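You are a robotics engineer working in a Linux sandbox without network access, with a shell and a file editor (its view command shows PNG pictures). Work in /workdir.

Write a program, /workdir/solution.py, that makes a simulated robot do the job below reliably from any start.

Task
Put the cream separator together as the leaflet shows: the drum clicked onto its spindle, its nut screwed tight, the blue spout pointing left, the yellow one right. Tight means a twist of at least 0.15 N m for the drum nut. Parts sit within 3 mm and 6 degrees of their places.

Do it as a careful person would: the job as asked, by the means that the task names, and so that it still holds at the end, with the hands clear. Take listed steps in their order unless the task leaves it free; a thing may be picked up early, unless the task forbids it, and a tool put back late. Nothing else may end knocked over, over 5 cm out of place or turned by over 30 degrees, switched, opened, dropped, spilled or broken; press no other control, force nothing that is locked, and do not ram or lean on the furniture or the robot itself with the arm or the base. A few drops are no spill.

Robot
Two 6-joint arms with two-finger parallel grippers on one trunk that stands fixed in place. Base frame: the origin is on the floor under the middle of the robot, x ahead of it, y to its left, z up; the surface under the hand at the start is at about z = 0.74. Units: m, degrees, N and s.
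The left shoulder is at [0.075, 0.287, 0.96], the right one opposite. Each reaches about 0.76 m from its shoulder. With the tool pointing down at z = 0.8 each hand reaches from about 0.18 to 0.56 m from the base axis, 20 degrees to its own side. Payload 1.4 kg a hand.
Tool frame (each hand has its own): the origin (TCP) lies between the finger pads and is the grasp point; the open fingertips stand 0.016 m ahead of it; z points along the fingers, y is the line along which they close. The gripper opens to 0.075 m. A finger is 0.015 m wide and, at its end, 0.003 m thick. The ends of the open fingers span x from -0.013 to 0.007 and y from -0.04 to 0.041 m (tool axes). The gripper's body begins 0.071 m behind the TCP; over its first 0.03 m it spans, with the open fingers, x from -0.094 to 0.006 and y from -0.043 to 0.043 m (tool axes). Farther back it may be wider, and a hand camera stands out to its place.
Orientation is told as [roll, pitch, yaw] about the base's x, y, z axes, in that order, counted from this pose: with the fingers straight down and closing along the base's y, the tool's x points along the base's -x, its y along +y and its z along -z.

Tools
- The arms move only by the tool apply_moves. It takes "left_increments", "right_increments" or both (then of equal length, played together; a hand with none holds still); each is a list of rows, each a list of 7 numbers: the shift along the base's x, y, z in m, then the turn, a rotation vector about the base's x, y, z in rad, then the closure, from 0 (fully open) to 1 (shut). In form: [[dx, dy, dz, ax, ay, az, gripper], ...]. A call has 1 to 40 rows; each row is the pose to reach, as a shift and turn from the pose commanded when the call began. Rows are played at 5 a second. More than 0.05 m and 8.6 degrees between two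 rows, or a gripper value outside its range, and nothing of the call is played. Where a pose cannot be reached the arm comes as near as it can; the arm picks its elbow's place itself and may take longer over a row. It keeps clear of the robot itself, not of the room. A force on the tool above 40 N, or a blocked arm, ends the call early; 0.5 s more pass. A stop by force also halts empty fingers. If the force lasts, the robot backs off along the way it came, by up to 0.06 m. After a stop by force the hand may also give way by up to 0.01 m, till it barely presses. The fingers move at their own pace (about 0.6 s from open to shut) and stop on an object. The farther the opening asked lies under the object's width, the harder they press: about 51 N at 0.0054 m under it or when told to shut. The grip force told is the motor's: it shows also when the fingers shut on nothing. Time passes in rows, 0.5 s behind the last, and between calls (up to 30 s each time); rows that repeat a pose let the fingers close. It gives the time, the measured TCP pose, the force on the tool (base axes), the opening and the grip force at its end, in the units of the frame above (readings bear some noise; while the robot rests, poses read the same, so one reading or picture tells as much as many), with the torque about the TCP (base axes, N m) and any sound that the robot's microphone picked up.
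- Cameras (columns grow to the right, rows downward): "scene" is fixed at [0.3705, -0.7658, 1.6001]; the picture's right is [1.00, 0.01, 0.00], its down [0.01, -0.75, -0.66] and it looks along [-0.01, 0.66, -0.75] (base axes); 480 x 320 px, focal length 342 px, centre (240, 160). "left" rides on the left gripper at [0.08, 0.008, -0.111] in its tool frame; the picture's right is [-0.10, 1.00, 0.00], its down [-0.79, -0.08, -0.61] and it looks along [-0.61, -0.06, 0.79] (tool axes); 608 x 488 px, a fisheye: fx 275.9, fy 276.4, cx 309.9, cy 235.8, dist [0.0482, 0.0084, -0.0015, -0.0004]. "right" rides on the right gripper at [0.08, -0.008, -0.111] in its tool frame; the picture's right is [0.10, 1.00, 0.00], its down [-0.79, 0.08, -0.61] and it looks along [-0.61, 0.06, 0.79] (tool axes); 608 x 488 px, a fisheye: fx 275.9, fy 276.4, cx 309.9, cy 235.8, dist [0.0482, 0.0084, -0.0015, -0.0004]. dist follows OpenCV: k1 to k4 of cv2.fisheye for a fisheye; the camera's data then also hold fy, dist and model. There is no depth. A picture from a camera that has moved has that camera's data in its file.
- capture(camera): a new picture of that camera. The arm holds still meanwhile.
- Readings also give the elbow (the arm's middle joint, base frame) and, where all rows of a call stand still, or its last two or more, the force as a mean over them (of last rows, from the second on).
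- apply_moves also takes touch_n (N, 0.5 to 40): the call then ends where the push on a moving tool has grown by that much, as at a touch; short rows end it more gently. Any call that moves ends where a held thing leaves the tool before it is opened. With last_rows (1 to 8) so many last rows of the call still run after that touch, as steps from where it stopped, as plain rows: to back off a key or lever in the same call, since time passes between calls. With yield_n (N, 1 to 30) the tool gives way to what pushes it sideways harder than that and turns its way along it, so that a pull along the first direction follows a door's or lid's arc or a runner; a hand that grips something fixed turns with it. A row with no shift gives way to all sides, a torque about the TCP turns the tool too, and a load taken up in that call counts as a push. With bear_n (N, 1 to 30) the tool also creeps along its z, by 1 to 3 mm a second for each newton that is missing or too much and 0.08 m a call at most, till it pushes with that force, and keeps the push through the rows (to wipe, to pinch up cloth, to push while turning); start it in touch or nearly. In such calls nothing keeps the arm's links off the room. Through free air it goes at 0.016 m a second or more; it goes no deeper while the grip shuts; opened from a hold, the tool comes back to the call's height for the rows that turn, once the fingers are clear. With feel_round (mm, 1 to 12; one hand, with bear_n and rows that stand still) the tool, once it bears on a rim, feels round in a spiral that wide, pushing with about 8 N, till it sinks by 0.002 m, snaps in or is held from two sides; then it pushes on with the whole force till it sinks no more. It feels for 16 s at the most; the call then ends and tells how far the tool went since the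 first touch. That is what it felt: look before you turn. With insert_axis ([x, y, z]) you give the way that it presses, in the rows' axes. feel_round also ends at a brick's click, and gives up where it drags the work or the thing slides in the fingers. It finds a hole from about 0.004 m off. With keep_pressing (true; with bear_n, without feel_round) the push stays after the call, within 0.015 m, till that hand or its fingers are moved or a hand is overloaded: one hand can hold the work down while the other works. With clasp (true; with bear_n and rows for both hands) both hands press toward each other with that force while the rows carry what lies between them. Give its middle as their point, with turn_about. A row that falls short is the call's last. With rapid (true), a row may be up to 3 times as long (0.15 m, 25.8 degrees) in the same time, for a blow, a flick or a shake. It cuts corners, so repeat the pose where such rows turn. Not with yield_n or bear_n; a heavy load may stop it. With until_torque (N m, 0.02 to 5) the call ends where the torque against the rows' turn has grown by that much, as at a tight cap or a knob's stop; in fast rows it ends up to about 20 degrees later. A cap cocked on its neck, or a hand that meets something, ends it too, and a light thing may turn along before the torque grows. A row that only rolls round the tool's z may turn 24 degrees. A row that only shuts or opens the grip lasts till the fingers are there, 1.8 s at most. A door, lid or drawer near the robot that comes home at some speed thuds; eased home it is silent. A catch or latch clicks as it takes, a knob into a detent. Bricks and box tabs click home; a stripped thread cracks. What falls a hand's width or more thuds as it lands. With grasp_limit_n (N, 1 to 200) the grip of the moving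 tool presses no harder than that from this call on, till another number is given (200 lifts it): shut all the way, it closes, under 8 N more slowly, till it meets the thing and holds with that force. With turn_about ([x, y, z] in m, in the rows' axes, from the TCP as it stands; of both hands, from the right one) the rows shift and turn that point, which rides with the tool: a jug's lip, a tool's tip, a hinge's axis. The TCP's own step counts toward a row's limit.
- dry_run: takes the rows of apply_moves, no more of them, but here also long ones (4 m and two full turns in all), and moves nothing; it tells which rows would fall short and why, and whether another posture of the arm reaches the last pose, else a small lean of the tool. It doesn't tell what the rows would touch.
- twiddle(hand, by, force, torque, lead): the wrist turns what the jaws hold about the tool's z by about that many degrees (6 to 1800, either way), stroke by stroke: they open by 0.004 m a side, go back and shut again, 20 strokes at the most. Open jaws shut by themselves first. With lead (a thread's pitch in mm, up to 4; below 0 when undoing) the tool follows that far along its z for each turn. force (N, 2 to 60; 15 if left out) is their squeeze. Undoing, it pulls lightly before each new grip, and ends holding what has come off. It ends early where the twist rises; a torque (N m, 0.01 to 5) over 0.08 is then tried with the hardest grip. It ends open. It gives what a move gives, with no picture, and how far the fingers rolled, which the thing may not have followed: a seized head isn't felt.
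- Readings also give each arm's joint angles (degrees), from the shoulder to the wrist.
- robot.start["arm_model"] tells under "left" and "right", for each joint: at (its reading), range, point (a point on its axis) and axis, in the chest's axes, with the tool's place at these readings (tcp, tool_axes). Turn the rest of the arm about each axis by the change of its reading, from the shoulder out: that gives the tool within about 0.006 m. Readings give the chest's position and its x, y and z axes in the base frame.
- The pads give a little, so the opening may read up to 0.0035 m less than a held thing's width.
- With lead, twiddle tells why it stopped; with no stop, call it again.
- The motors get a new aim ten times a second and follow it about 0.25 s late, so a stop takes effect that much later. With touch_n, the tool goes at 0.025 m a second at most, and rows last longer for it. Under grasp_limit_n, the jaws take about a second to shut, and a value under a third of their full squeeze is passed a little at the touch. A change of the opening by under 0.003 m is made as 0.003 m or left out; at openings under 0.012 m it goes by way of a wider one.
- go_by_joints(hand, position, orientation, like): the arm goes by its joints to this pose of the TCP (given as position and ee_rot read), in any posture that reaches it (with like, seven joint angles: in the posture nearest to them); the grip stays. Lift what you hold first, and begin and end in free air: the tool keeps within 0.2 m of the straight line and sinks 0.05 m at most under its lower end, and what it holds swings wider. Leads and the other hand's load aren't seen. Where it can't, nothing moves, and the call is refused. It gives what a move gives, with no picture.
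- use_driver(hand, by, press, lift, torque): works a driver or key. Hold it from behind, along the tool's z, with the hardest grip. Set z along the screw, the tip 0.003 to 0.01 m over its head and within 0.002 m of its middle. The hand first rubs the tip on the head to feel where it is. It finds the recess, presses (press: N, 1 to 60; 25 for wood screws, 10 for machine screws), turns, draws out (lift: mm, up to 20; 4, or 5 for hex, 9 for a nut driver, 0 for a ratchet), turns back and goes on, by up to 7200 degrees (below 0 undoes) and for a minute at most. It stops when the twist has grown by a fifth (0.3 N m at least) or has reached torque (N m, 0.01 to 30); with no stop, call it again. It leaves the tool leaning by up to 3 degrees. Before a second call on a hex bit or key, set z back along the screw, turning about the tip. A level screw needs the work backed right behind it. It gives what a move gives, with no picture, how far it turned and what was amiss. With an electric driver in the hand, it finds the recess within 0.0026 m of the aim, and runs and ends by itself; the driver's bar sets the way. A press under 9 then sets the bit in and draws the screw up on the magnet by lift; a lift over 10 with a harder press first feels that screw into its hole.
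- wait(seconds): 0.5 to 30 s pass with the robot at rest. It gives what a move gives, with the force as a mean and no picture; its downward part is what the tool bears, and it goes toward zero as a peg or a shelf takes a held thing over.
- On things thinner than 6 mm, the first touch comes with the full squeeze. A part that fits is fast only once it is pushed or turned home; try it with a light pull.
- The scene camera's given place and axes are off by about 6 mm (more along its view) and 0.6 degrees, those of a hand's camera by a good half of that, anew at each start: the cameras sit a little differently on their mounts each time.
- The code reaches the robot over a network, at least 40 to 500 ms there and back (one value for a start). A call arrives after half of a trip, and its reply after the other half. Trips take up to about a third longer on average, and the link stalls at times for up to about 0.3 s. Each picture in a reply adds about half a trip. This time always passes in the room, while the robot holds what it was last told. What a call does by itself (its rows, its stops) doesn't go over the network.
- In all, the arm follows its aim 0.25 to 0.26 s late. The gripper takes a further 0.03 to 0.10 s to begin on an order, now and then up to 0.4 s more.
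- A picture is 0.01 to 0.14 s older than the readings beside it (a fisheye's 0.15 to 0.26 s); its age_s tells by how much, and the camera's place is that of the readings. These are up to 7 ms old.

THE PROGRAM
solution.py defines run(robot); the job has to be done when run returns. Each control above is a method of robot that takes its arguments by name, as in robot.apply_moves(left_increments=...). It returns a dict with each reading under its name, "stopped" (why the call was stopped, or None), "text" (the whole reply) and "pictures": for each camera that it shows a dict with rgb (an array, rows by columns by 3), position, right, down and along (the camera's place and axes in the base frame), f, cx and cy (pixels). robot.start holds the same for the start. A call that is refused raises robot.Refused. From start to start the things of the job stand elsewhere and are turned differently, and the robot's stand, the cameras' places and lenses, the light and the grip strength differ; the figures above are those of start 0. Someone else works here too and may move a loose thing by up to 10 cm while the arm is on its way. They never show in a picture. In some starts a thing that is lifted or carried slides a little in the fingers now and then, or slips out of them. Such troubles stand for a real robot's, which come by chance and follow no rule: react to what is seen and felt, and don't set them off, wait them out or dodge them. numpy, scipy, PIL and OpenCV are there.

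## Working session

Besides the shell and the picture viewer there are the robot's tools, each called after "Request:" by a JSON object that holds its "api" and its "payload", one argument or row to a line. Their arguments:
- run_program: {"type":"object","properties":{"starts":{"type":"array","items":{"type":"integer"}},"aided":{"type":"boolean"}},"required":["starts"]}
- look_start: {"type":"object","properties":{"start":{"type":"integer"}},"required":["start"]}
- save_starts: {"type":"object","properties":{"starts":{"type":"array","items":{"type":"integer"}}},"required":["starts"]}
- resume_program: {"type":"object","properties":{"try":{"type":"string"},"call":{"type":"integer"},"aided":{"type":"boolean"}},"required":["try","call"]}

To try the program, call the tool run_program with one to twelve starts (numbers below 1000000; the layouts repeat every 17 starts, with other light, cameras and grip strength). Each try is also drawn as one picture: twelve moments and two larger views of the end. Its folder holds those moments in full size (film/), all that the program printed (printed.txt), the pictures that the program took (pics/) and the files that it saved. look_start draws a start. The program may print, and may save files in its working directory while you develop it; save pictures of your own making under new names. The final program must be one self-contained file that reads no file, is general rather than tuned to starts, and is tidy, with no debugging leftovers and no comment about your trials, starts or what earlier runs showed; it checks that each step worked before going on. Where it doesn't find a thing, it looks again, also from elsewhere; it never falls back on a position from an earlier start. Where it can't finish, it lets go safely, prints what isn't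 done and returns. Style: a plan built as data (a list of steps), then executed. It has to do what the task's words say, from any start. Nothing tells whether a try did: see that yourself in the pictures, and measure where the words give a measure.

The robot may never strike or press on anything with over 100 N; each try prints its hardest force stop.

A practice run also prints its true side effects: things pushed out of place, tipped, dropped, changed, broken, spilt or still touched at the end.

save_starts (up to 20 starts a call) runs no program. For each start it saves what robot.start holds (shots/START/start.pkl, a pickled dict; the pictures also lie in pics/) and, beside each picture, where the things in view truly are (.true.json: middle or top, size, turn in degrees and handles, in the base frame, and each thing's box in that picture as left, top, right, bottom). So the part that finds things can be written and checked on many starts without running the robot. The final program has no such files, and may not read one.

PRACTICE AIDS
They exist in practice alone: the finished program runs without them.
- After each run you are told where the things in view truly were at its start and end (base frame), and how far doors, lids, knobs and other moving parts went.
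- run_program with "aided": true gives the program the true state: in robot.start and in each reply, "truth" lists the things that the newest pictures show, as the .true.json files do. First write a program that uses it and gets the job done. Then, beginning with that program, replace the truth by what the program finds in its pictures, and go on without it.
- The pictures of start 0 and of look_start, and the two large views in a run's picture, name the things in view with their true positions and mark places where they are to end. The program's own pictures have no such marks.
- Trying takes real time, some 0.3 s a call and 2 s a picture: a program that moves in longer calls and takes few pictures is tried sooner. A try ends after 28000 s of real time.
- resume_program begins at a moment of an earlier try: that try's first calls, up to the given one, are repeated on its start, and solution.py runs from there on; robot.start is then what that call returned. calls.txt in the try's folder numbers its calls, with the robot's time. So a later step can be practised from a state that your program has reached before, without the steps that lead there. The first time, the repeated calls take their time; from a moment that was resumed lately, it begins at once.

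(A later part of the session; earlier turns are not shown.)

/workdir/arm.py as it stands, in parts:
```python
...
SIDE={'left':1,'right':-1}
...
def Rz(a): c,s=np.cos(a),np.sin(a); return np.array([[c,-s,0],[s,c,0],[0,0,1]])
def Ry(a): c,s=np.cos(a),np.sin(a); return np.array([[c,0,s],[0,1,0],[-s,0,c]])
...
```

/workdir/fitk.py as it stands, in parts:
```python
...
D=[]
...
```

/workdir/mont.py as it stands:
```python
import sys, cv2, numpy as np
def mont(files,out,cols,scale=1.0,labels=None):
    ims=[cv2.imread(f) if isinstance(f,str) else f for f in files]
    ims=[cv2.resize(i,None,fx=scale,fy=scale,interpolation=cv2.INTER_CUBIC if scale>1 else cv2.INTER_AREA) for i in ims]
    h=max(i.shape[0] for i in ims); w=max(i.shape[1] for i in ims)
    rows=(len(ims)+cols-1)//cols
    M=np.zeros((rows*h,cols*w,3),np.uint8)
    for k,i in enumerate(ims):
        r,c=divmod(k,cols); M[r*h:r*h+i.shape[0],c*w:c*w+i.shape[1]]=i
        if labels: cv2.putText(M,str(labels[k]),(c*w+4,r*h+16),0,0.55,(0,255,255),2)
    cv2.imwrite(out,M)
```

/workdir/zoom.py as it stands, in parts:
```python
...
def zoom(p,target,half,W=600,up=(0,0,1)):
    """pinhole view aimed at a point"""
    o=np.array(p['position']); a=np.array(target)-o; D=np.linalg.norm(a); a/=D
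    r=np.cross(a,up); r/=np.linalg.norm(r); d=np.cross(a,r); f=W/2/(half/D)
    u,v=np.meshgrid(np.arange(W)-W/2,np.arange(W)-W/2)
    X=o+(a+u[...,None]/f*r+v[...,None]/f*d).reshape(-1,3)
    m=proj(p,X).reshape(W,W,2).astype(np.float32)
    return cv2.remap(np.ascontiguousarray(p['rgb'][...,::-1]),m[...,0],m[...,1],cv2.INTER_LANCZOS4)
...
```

View /workdir/v/a.png

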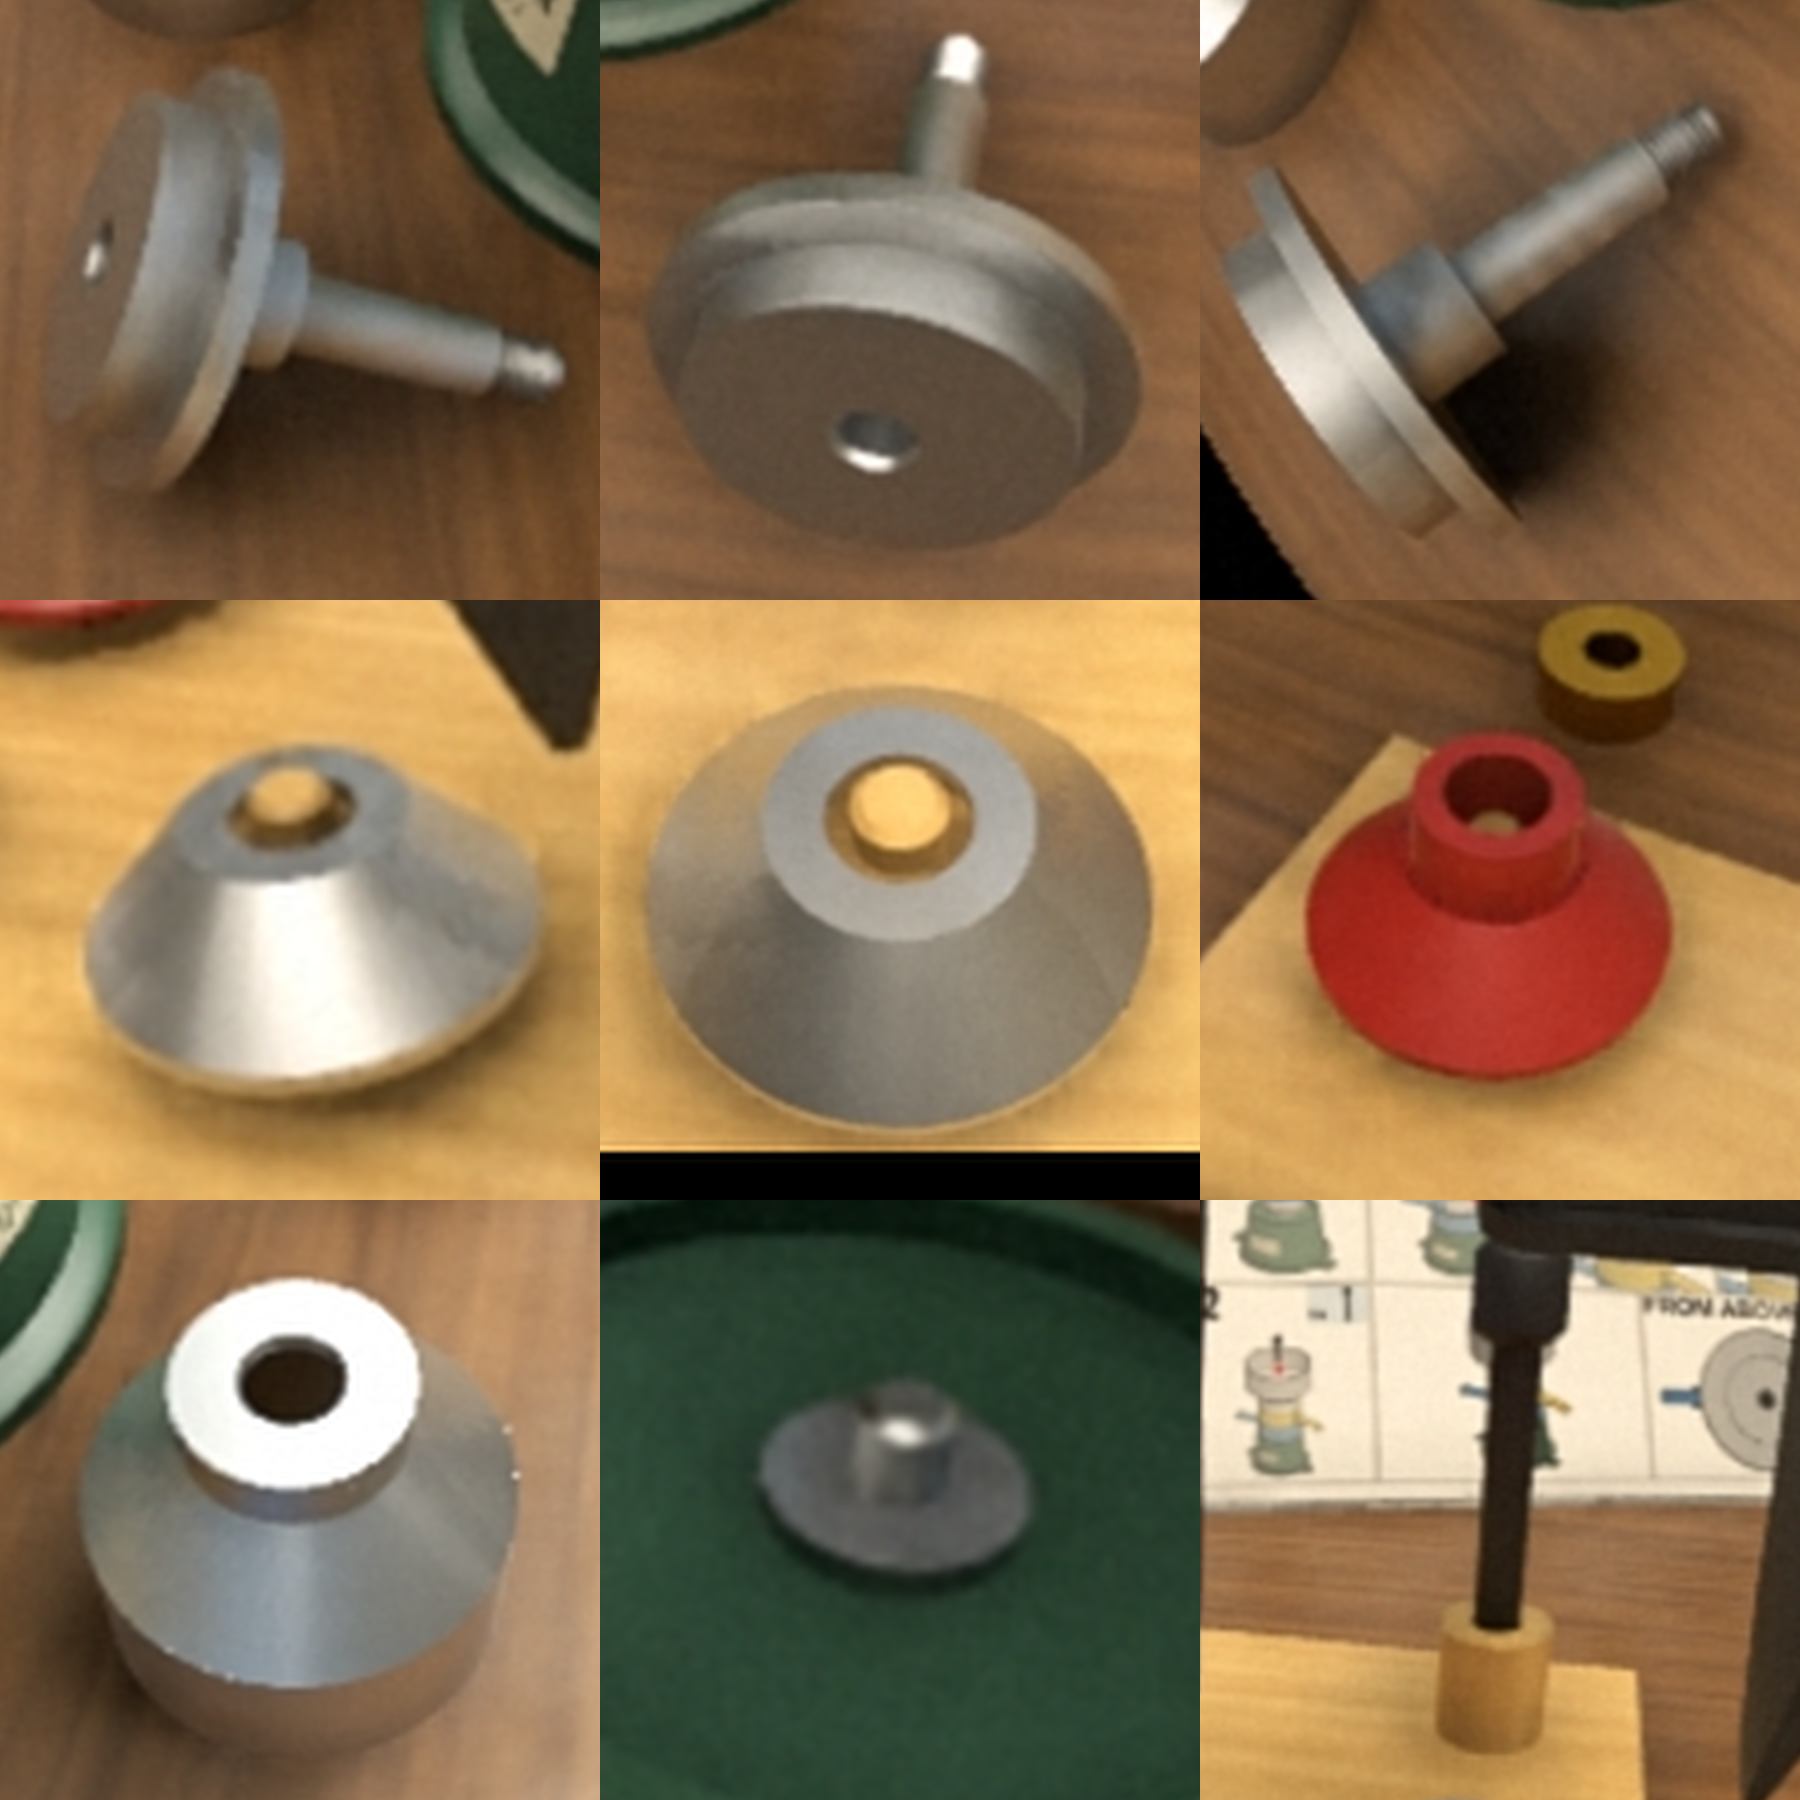

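View /workdir/v/b.png

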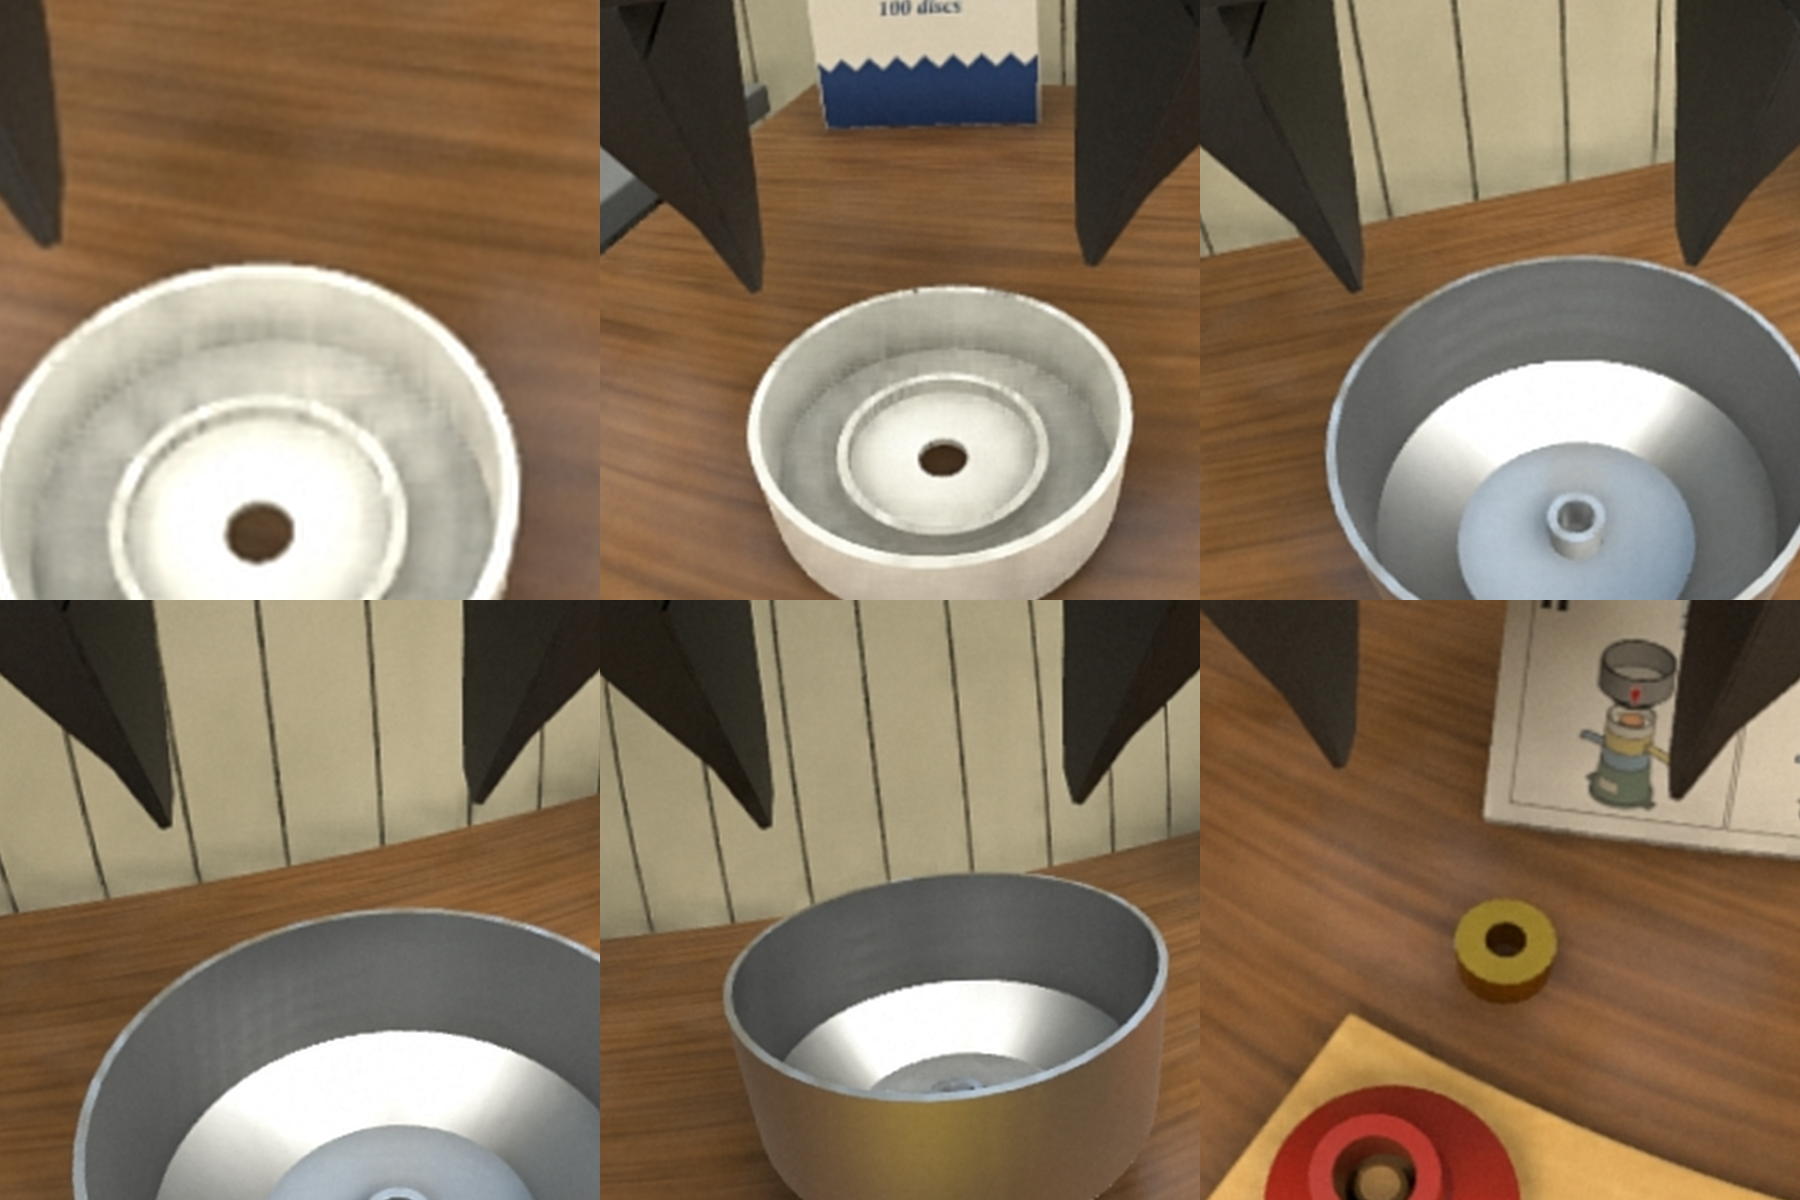

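```bash
cd /workdir; cat > vis.py <<'E'
import numpy as np, cv2
from scipy.spatial.transform import Rotation as Rot
def unit(v): return v/np.maximum(np.linalg.norm(v,axis=-1,keepdims=True),1e-12)
def expm(w): return cv2.Rodrigues(np.asarray(w,float))[0]
class Shape:
    def __init__(s,pts,skip=()):
        s.P=np.array(pts,float)/1000; s.skip=set(skip); s.update()
    def update(s):
        s.D=np.roll(s.P,-1,0)-s.P; s.L=np.linalg.norm(s.D,axis=1); s.N=np.stack([s.D[:,1],-s.D[:,0]],1)/s.L[:,None]
        s.C=(s.N*s.P).sum(1); s.radius=s.P[:,0].max(); s.height=s.P[:,1].max()
    def hides(s,X,eye):
        d=eye-X; dist=np.linalg.norm(d,axis=1,keepdims=True); d=d/dist
        a,b=s.N[:,0],s.N[:,1]; e=s.C-b*X[:,2:]; g=-b*d[:,2:]
        pp=(X[:,:2]**2).sum(1,keepdims=True); dd=(d[:,:2]**2).sum(1,keepdims=True); pd=(X[:,:2]*d[:,:2]).sum(1,keepdims=True)
        A=a*a*dd-g*g; B=a*a*pd-e*g; q=e*e*dd-2*e*g*pd+g*g*pp-a*a*(pp*dd-pd*pd)
        A=np.where(np.abs(A)<1e-12,1e-12,A); root=np.abs(a)*np.sqrt(np.maximum(q,0)); hit=np.zeros(len(X),bool)
        for t in ((-B+root)/A,(-B-root)/A):
            r=np.sqrt(np.maximum(pp+2*t*pd+t*t*dd,0))-s.P[:,0]; z=X[:,2:]+t*d[:,2:]-s.P[:,1]
            u=(r*s.D[:,0]+z*s.D[:,1])/s.L**2
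            hit|=((q>=0)&(t>8e-4)&(t<dist)&(u>=0)&(u<=1)&(np.abs(a*r+b*z)<1e-5)).any(1)
        return hit
    def edges(s,eye,step):
        """points, tangents, (vertex a, vertex b, share) of the edges seen from eye"""
        X=[];T=[];I=[]; az=np.arctan2(eye[1],eye[0]); rho=np.hypot(*eye[:2]); n=len(s.P)
        for i,(r,z) in enumerate(s.P):
            if r>0 and i not in s.skip:
                m=max(12,int(2*np.pi*r/step)); a=az+(np.arange(m)+.5)*2*np.pi/m; c,sn=np.cos(a),np.sin(a)
                X.append(np.stack([r*c,r*sn,np.full(m,z)],1)); T.append(np.stack([-sn,c,0*c],1)); I.append(np.tile([i,i,0],(m,1)))
            nr,nz=s.N[i]
            if nr>0.05 and s.L[i]>0.003:
                k=(s.C[i]-nz*eye[2])/(nr*max(rho,1e-6))
                if abs(k)<0.98:
                    m=max(1,int(s.L[i]/step)); u=(np.arange(m)+.5)/m; Q=s.P[i]+u[:,None]*s.D[i]
                    for a in (az+np.arccos(k),az-np.arccos(k)):
                        M=np.array([[np.cos(a),np.sin(a),0],[0,0,1]]); X.append(Q@M); T.append(np.tile(s.D[i]/s.L[i]@M,(m,1))); I.append(np.stack([np.full(m,i),np.full(m,(i+1)%n),u],1))
        X,T,I=map(np.vstack,(X,T,I)); k=~s.hides(X,eye)
        return X[k],T[k],I[k]
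class Pic:
    def __init__(s,p):
        s.rgb=p['rgb']; s.K=np.array([p['f'],p['fy'],p['cx'],p['cy']],float); s.k=np.array(p['dist'],float)
        s.R0=Rot.from_matrix(np.array([p['right'],p['down'],p['along']]).T).as_matrix(); s.p0=np.array(p['position']); s.R=s.R0.copy(); s.p=s.p0.copy()
        s.im=cv2.GaussianBlur(np.sqrt(s.rgb.astype(np.float32)+8),(0,0),0.6)
        v,u=np.mgrid[:s.rgb.shape[0],:s.rgb.shape[1]]
        s.mask=(np.hypot(u-310,v-236)<315)&(v>3)&(u>3)&(u<604)
    def pix(s,c):
        r=np.hypot(c[...,0],c[...,1]); t=np.arctan2(r,c[...,2]); t2=t*t; k=s.k
        f=t*(1+t2*(k[0]+t2*(k[1]+t2*(k[2]+t2*k[3]))))/np.maximum(r,1e-9)
        return c[...,:2]*f[...,None]*s.K[:2]+s.K[2:]
    def proj(s,X): return s.pix((X-s.p)@s.R)
    def ray(s,uv):
        x=(np.array(uv,float)-s.K[2:])/s.K[:2]; td=np.linalg.norm(x,axis=-1); t=td.copy(); k=s.k
        for _ in range(8): t2=t*t; t=td/(1+t2*(k[0]+t2*(k[1]+t2*(k[2]+t2*k[3]))))
        return np.concatenate([x*(np.sin(t)/np.maximum(td,1e-9))[...,None],np.cos(t)[...,None]],-1)
    def onz(s,uv,z):
        d=s.ray(uv)@s.R.T; return s.p+d*((z-s.p[2])/d[...,2])[...,None]
    def ok(s,uv):
        u=np.clip(np.rint(uv[...,0]).astype(int),0,607); v=np.clip(np.rint(uv[...,1]).astype(int),0,487); return s.mask[v,u]
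    def strength(s,uv,n,half):
        """edge strength along the normals, in steps of half a pixel"""
        o=np.arange(-2*half-1,2*half+2)*0.5; m=(uv[:,None]+o[:,None]*n[:,None]).astype(np.float32); t=np.stack([-n[:,1],n[:,0]],1)[:,None].astype(np.float32)
        v=sum(cv2.remap(s.im,m+k*t,None,cv2.INTER_LINEAR) for k in (-1,0,1))/3
        return o[1:-1],np.linalg.norm(v[:,2:]-v[:,:-2],axis=2)
    def match(s,uv,n,half):
        o,g=s.strength(uv,n,half+1); peak=(g[:,1:-1]>=g[:,:-2])&(g[:,1:-1]>g[:,2:])&(np.abs(o[1:-1])<=half)
        sc=peak*np.sqrt(np.maximum(g[:,1:-1]-0.12,0))*np.exp(-0.5*(o[1:-1]/(0.6*half))**2); j=sc.argmax(1)+1; i=np.arange(len(uv))
        a,b,c=g[i,j-1],g[i,j],g[i,j+1]
        return o[j]+0.25*(c-a)/np.maximum(2*b-a-c,1e-6),np.where(sc.max(1)>0,b/(b+0.5),0)
def outline(pic,things,key,step_px=4):
    sh,p,R=things[key]; step=step_px*np.linalg.norm(p+R[:,2]*sh.height/2-pic.p)/pic.K[0]
    Xl,T,I=sh.edges((pic.p-p)@R,step); X=Xl@R.T+p; T=T@R.T; uv=pic.proj(X); k=pic.ok(uv)
    for k2,(s2,p2,R2) in things.items():
        if k2!=key and k.any():
            c=p2+R2[:,2]*s2.height/2-pic.p; d=unit(X-pic.p); near=k&(np.linalg.norm(np.cross(d,c),axis=1)<np.hypot(s2.radius,s2.height/2))
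            if near.any(): k[near]=~s2.hides((X[near]-p2)@R2,(pic.p-p2)@R2)
    t=unit(pic.proj(X+T*1e-4)-uv); n=np.stack([t[:,1],-t[:,0]],1)
    return X[k],uv[k],n[k],I[k],Xl[k]
def draw(pic,things,scale=2,rows=380):
    im=cv2.resize(np.ascontiguousarray(pic.rgb[:rows,:,::-1]),None,fx=scale,fy=scale,interpolation=cv2.INTER_CUBIC)
    for key in things:
        for u,v in outline(pic,things,key,3)[1]: cv2.circle(im,(int(round((u+.5)*scale-.5)),int(round((v+.5)*scale-.5))),0 if scale<3 else 1,(255,0,255),-1)
    return cv2.rotate(im,cv2.ROTATE_180)
E
cat > shapes0.py <<'E'
from vis import *
S={
'base':Shape([(0,0),(70,0),(70,7),(65,8),(60,96),(55.5,96),(55.5,90),(14,90),(14,92),(5,92),(5,102),(0,102)],skip=(3,7,9)),
'drum bottom':Shape([(0,12),(5.5,12),(5.5,0),(29,0),(29,12),(36,12),(36,16),(12,16),(12,32),(7,32),(7,75),(5,75),(5,88),(0,88)],skip=(1,4,7,9,11)),
'cone disc':Shape([(27,0),(28,0),(28,2),(14,18),(8,18),(8,16),(13,16)],skip=(0,5,6)),
'top disc':Shape([(27,0),(28,0),(28,2),(13,18),(13,30),(8,30),(8,16),(13,16)],skip=(0,6,7)),
'drum hood':Shape([(31,0),(33,0),(33,28),(16,48),(16,58),(6.5,58),(6.5,55),(14,55),(14,47),(31,27)],skip=(0,6,7,8,9)),
'drum nut':Shape([(5.5,0),(15,0),(15,13),(5.5,13)],skip=(0,)),
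'skim spout':Shape([(36,0),(55,0),(55,50),(52,50),(52,8),(39,8),(39,22),(36,22)],skip=(4,5)),
'cream spout':Shape([(24,0),(55,0),(55,50),(52,50),(52,8),(27,8),(27,25),(24,25)],skip=(0,4,5)),
'float chamber':Shape([(7,4),(55,4),(55,36),(52,36),(52,8),(33,8),(33,14),(30,14),(30,8),(7,8)],skip=(0,4,5,8)),
'milk float':Shape([(0,0),(28,0),(28,16),(0,16)]),
'milk tank':Shape([(0,0),(50,0),(50,8),(85,35),(85,100),(82.5,100),(82.5,36),(48,10),(9,10),(9,22),(6,22),(6,5),(0,5)],skip=(1,2,8,11)),
'tank stopper':Shape([(0,0),(6,0),(6,97),(11,97),(11,122),(0,122)],skip=(1,2)),
}
E
cat > ba0.py <<'E'
from shapes0 import *
import pickle,json
from mont import mont
from arm import *
L=pickle.load(open('runs/005_start0/log.pkl','rb')); C=[e for e in L if e['kind']=='cap']
tr={}
for c in ['scene','left','right']:
    for t in json.load(open(f'shots/0/pics/000_{c}.true.json'))['things']: tr[(t['name'],tuple(t['centre']))]=t
things={}
for i,(k,t) in enumerate(tr.items()):
    p=np.array([*t['centre'][:2],t['foot_top_z'][0]]); R=np.eye(3)
    if 'spout' in k[0]: a=np.radians(t['yaw']); p[:2]-=0.039*np.array([np.cos(a),np.sin(a)])
    if t['tilt']>50: R=Rz(np.radians(-15))@Ry(np.radians(113)); p=np.array(t['centre'])-R[:,2]*0.044
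    things[k[0]+(str(i) if k[0]=='cone disc' else '')]=[S[k[0]],p,R]
things['base']=[S['base'],np.array([0.409,0.103,0.74]),np.eye(3)]
def mk(e):
    p=Pic(e['pic']); m=np.zeros(p.mask.shape,np.uint8)
    if e['h']=='right': poly=[(608,488),(0,488),(110,340),(115,300),(175,235),(235,185),(250,185),(250,335),(372,335),(372,205),(392,198),(495,320),(495,400)]
    else: poly=[(608,488),(0,488),(125,400),(125,310),(228,198),(248,198),(248,335),(372,335),(372,185),(388,185),(450,240),(503,305),(503,345)]
    cv2.fillPoly(m,[np.array(poly)],1); p.mask&=m==0; p.h=e['h']; p.r=e['r']; p.cmd=e['cmd']; return p
P=[mk(e) for e in C]
if __name__=='__main__':
    mont([draw(P[i],things,1.5) for i in (0,3,19,25)],'v/a.png',2)
E
python3 ba0.py
```

```text
(no output)
```

View /workdir/v/a.png

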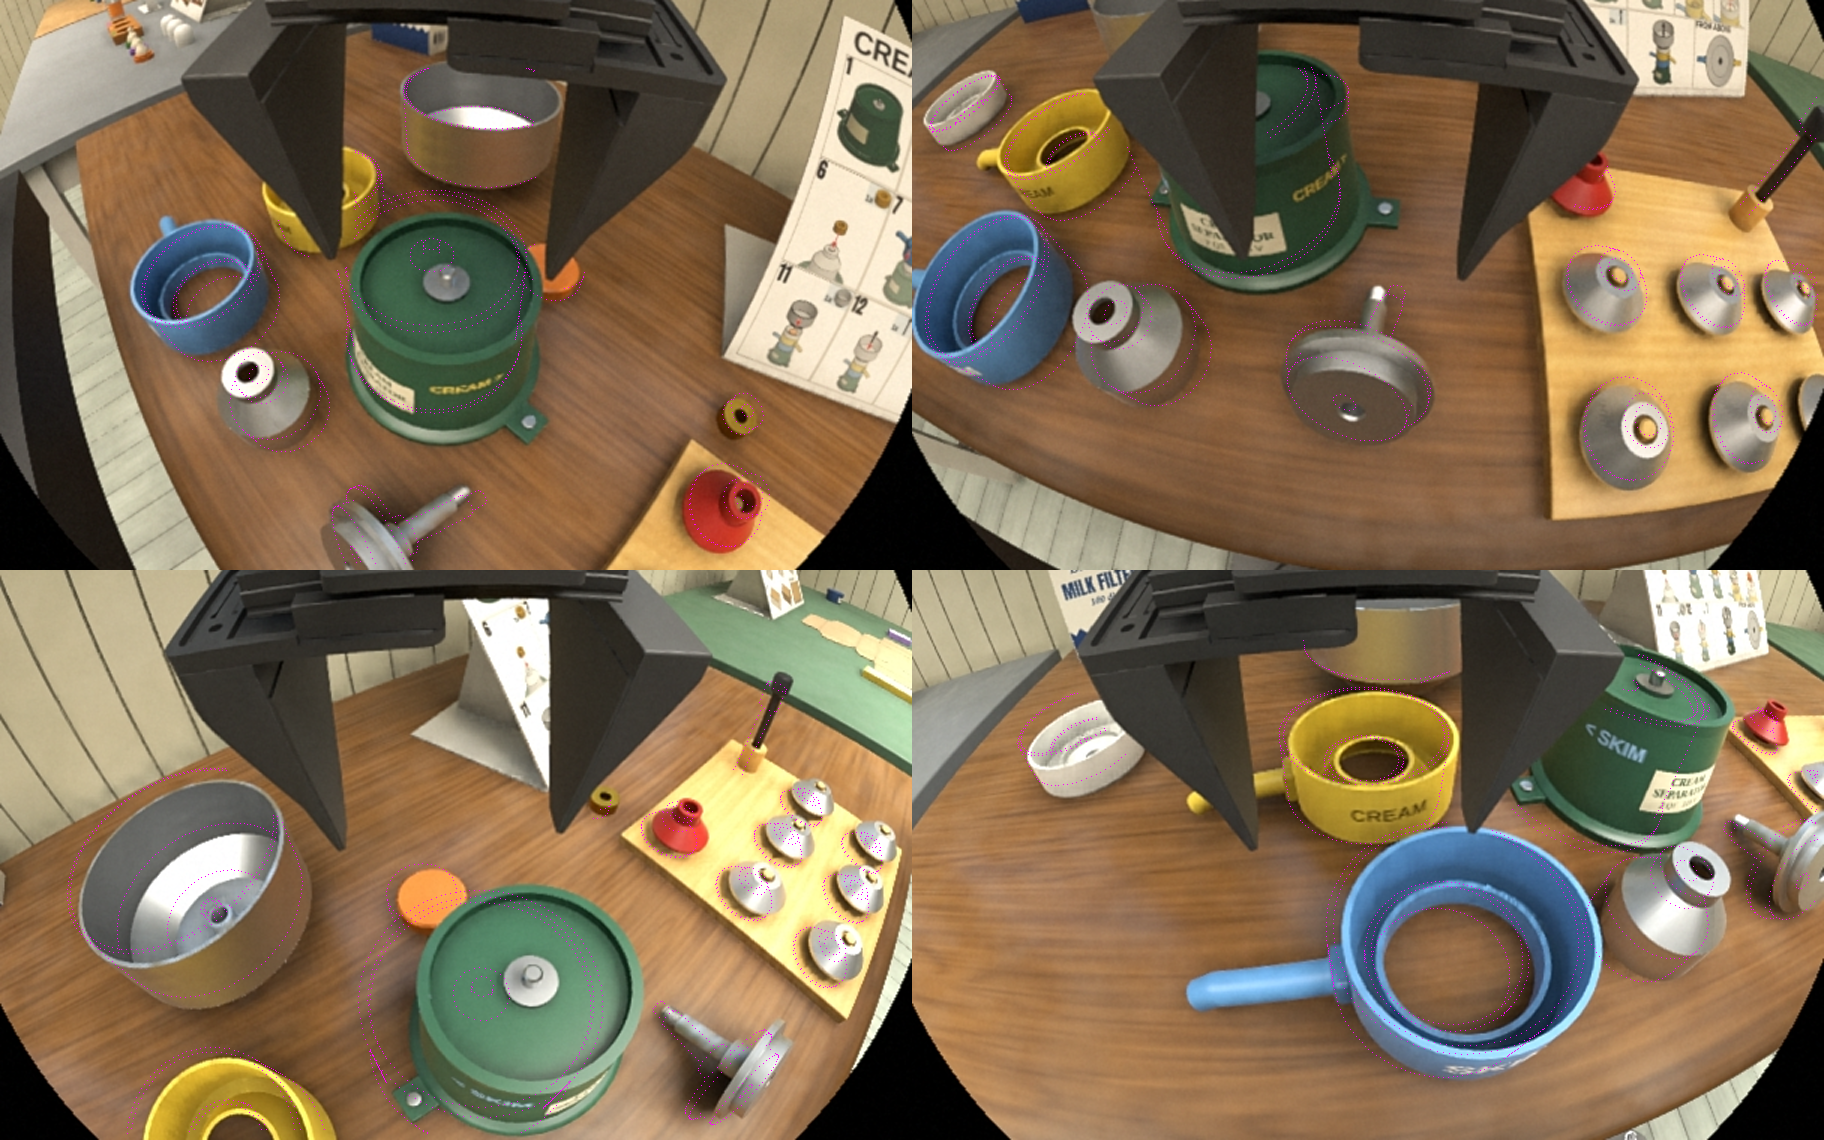

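```bash
cd /workdir; cat > ba1.py <<'E'
from ba0 import *
import scipy.sparse as sp, scipy.sparse.linalg as spl, itertools, time
np.set_printoptions(suppress=True,linewidth=200,precision=2)
def dpix(pic,X,n):
    """gradient of the normal pixel coordinate with respect to the world point"""
    uv=pic.proj(X); return np.stack([((pic.proj(X+e*1e-5)-uv)*n).sum(1)/1e-5 for e in np.eye(3)],1)
def coarse(pic,keys):
    O=[outline(pic,things,k) for k in keys]; X=np.vstack([o[0] for o in O]); n=np.vstack([o[2] for o in O]); uv=pic.proj(X)
    o,g=pic.strength(uv,n,24); g=g/(g+0.7); g=cv2.GaussianBlur(g,(0,0),sigmaX=2,sigmaY=0.1)
    G=dpix(pic,X,n); J=np.hstack([-G,-np.cross(X-pic.p,G)]); sig=np.array([.005]*3+[.025]*3)
    rng=np.random.default_rng(0); mu=np.zeros(6); Lc=np.diag(sig)
    for it in range(10):
        x=mu+rng.normal(size=(1200,6))@Lc.T; j=np.clip(np.rint((x@J.T+24)*2).astype(int),0,len(o)-1); sc=g[np.arange(len(g)),j].mean(1)-0.001*((x/sig)**2).sum(1)
        e=x[np.argsort(-sc)[:40]]; mu=e.mean(0); Lc=np.linalg.cholesky(np.cov(e.T)*1.3+np.diag(sig**2)*1e-4)
    pic.p=pic.p+mu[:3]; pic.R=expm(mu[3:])@pic.R
    return sc.max()
def ba(P,half,free_shape=False,free_K=False,keys=None,use=None):
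    idx={};n0=0
    def new(k,n):
        nonlocal n0; idx[k]=n0; n0+=n
    for i in range(len(P)): new(('c',i),6)
    for k in things: new(('t',k),6)
    names={id(v):k for k,v in S.items()}
    for k,v in S.items(): new(('s',k),2*len(v.P))
    for h in SIDE: new(('K',h),5)
    H=np.zeros((n0,n0)); b=np.zeros(n0); res=[]
    for i,pic in enumerate(P):
        rr=[]
        for k in (keys or things):
            sh,p,R=things[k]; X,uv,n,I,Xl=outline(pic,things,k)
            if len(X)<5: continue
            d,w=pic.match(uv,n,half); w=w/(1+(d/max(0.4,half/4))**2)/0.5**2; G=dpix(pic,X,n); rr.append(d[w>0.3])
            Js=np.zeros((len(X),len(sh.P),2)); rad=unit(Xl*[1,1,0])@R.T; gs=np.stack([(G*rad).sum(1),G@R[:,2]],1); ar=np.arange(len(X))
            Js[ar,I[:,0].astype(int)]+=gs*(1-I[:,2:]); Js[ar,I[:,1].astype(int)]+=gs*I[:,2:]
            e=uv-pic.K[2:]; th2=(e**2).sum(1)/276**2
            JK=np.stack([e[:,0]*n[:,0]/276,e[:,1]*n[:,1]/276,n[:,0],n[:,1],(e*n).sum(1)*th2],1)
            J=np.hstack([-G,-np.cross(X-pic.p,G),G,np.cross(X-p,G),Js.reshape(len(X),-1),JK])
            cols=np.r_[idx['c',i]+np.arange(6),idx['t',k]+np.arange(6),idx['s',names[id(sh)]]+np.arange(2*len(sh.P)),idx['K',pic.h]+np.arange(5)]
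            H[np.ix_(cols,cols)]+=J.T@(J*w[:,None]); b[cols]+=J.T@(w*d)
        res.append(np.concatenate(rr) if rr else np.zeros(1))
    def prior(j,sig,off=0):
        H[j,j]+=1/np.asarray(sig)**2; b[j]+=off/np.asarray(sig)**2
    for i,pic in enumerate(P): prior(idx['c',i]+np.arange(6),[.01]*3+[.05]*3,np.r_[pic.p0-pic.p,Rot.from_matrix(pic.R0@pic.R.T).as_rotvec()])
    for k,(sh,p,R) in things.items():
        sig=[1e-4]*2+[1e-5]+[1e-5]*3
        if k=='base': sig=[1,1]+[1e-6]*4
        if k=='drum bottom': sig=[.01]*3+[.1]*3
        if 'spout' in k: sig[:2]=[1e-3]*2
        prior(idx['t',k]+np.arange(6),sig,np.r_[T0[k]-p,0,0,0])
    for k,v in S.items():
        sig=np.full(v.P.shape,3e-3 if free_shape else 1e-7); sig[v.P==0]=1e-7
        if k=='drum bottom' or k=='base': pass
        prior(idx['s',k]+np.arange(v.P.size),sig.ravel(),(S0[k]-v.P).ravel()*free_shape)
    for h in SIDE: prior(idx['K',h]+np.arange(5),np.array([5,5,5,5,.02])*(1 if free_K else 1e-5))
    x=np.linalg.solve(H,b)
    for i,pic in enumerate(P):
        v=x[idx['c',i]:][:6]; pic.p=pic.p+v[:3]; pic.R=expm(v[3:])@pic.R; v=x[idx['K',pic.h]:][:5]; pic.K=pic.K+v[:4]; pic.k=pic.k+[v[4],0,0,0]
    for k,t in things.items(): v=x[idx['t',k]:][:6]; t[1]=t[1]+v[:3]; t[2]=expm(v[3:])@t[2]
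    if free_shape:
        for k,v in S.items(): v.P=v.P+x[idx['s',k]:][:v.P.size].reshape(-1,2)*(v.P!=0); v.update()
    print('half',half,'med',np.array([np.median(np.abs(r)) for r in res]).mean(),'base',things['base'][1]*1000,flush=True)
    return res
T0={k:v[1].copy() for k,v in things.items()}; S0={k:v.P.copy() for k,v in S.items()}
def save(f): pickle.dump(([(p.p,p.R,p.K,p.k) for p in P],{k:v[1:] for k,v in things.items()},{k:v.P for k,v in S.items()}),open(f,'wb'))
def load(f,shapes=True):
    a,b,c=pickle.load(open(f,'rb'))
    for p,v in zip(P,a): p.p,p.R,p.K,p.k=v
    for k,v in b.items(): things[k][1:]=v
    if shapes:
        for k,v in c.items(): S[k].P=v; S[k].update()
if __name__=='__main__':
    keys=[k for k in things if k not in('base','drum bottom')]
    for i,p in enumerate(P):
        s=coarse(p,keys); s=coarse(p,keys)
    for half in (4,3,2): ba(P,half,keys=keys)
    B=np.array([0.402,0.088,0.74]); things['base'][1]=B
    save('ba_a.pkl')
    for i,p in enumerate(P): print(i,p.h,(p.p-p.p0)*1000,np.degrees(Rot.from_matrix(p.R@p.R0.T).as_rotvec()))
    mont([draw(P[i],things,1.5) for i in (0,3,19,25)],'v/a.png',2)
E
time python3 ba1.py
```

```text
half 4 med 0.47276787801589915 base [409. 103. 740.]
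half 3 med 0.4096165388218651 base [409. 103. 740.]
half 2 med 0.37557481305945356 base [409. 103. 740.]
0 right [-0.37  3.16 -3.66] [-1.12 -1.33  0.02]
1 right [-0.64  2.32 -3.32] [-1.01 -1.57  0.28]
2 right [ 1.31  0.84 -0.67] [-1.22 -1.28 -0.36]
3 right [ 0.12 -0.01 -4.95] [-1.19 -1.15  0.3 ]
4 right [-1.1  -1.04 -5.16] [-1.25 -1.16  0.37]
5 right [-2.52 -2.   -5.54] [-1.24 -1.02  0.33]
6 right [-0.05  2.01 -0.79] [-0.88 -1.65 -0.23]
7 right [ 0.45 -0.15 -3.1 ] [-1.11 -1.15  0.23]
8 right [ 0.65  0.48 -1.53] [-0.96 -0.93  0.24]
9 right [ 0.64 -0.84 -0.08] [-0.87 -0.69 -0.23]
10 right [ 0.43  1.06 -2.02] [-0.98 -1.15  0.34]
11 right [ 1.62 -1.15  0.1 ] [-0.91 -0.92 -0.17]
12 right [ 2.42 -0.2   1.01] [-1.03 -0.31  0.17]
13 right [ 0.24 -0.01  0.28] [-1.28 -1.01 -0.17]
14 right [ 1.18 -1.53  0.31] [-1.04 -0.64  0.11]
15 right [-0.61 -0.41  1.29] [-0.86 -0.59 -0.35]
16 right [-0.17 -0.19  1.71] [-1.05 -0.96 -0.07]
17 right [-0.78  2.38 -0.58] [-1.   -1.11 -0.1 ]
18 right [-2.12  3.54  0.33] [-1.11 -1.45 -0.53]
19 left [ 0.77 -4.39  0.35] [ 1.95 -1.43 -0.21]
20 left [ 1.55 -3.36 -0.34] [ 1.98 -1.57 -0.46]
21 left [ 0.59 -2.08  2.46] [ 1.68 -1.41  0.66]
22 left [ 1.58 -3.93  0.12] [ 1.81 -1.89 -0.34]
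23 left [ 0.54 -4.05  3.73] [ 1.92 -2.12  0.35]
24 left [ 2.46 -0.25  0.85] [ 2.15 -0.45 -0.79]
25 left [2.28 1.1  1.34] [ 2.09 -0.42 -0.11]
26 left [-3.08  1.84 -2.65] [ 2.06 -0.09 -0.7 ]
27 left [ 2.06 -4.46  5.51] [ 2.34 -1.14 -0.45]
28 left [ 2.41 -2.11  0.06] [ 2.19 -0.29 -0.77]
29 left [ 1.37 -0.63  2.5 ] [ 1.84 -0.31  0.21]
30 left [-2.28  0.36 -2.48] [ 1.88 -0.18 -0.56]
31 left [ 2.17 -2.15  0.09] [ 2.01  0.65 -0.14]
32 left [ 1.72 -1.28  2.29] [1.67 0.93 0.62]
33 left [ 0.68 -3.62  1.57] [ 2.07 -0.49  0.26]
34 left [-0.37 -2.96  2.51] [ 1.85 -0.21  1.01]
35 left [-0.86 -2.05  4.12] [ 1.6  -0.31  1.41]
36 left [-0.42 -5.57  1.67] [ 1.93 -1.14  0.3 ]
37 left [ 1.83 -1.97  1.28] [ 1.85 -0.76 -0.13]
38 left [ 0.06 -3.05  0.96] [ 1.73 -1.57  0.56]
39 left [ 0.92 -1.57  2.26] [ 1.6  -1.69  0.84]
40 left [ 1.46 -0.1   0.56] [ 1.88 -1.06  0.03]
41 left [-1.39  0.25  0.91] [ 2.81 -0.68 -0.02]
42 left [ 1.21  0.09 -0.97] [ 1.9  -1.14  0.09]
43 left [ 1.01 -2.83 -0.39] [ 1.42 -1.19  0.18]
44 left [2.12 1.01 0.87] [ 1.78 -0.94 -0.11]
45 left [ 3.7  -0.94 -2.73] [ 1.92 -1.17  0.14]
46 left [ 1.1  -0.58  0.37] [ 1.99 -0.94 -0.22]
47 left [ 2.06 -0.53 -0.27] [ 1.92 -1.05  0.54]
48 left [ 0.65 -0.36 -0.96] [ 1.84 -1.46 -0.  ]
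49 left [ 0.29 -0.89  0.07] [ 1.79 -1.25 -0.12]
50 right [-0.97  0.81 -0.81] [-1.04 -1.    0.16]
51 right [-0.85  0.28 -0.22] [-2.15 -1.54  0.24]
52 right [ 0.22 -1.43 -0.63] [-0.98 -0.69 -0.24]
53 right [-1.32 -0.02 -1.25] [-1.43 -1.26 -0.25]
54 right [-0.94 -0.58 -1.79] [-1.34 -1.22 -0.2 ]
55 right [-1.35  0.81 -1.46] [-1.03 -0.93 -0.36]
56 right [-0.62 -0.16 -1.25] [-1.1  -1.01 -0.2 ]
57 right [-1.54  0.78 -0.97] [-1.14 -1.06  0.14]
58 right [-0.93 -1.39 -1.41] [-1.28 -1.09  0.34]
59 right [-0.32  0.15 -0.92] [-1.2  -1.02 -0.08]
real	0m14.650s
user	0m24.535s
sys	0m0.571s
```

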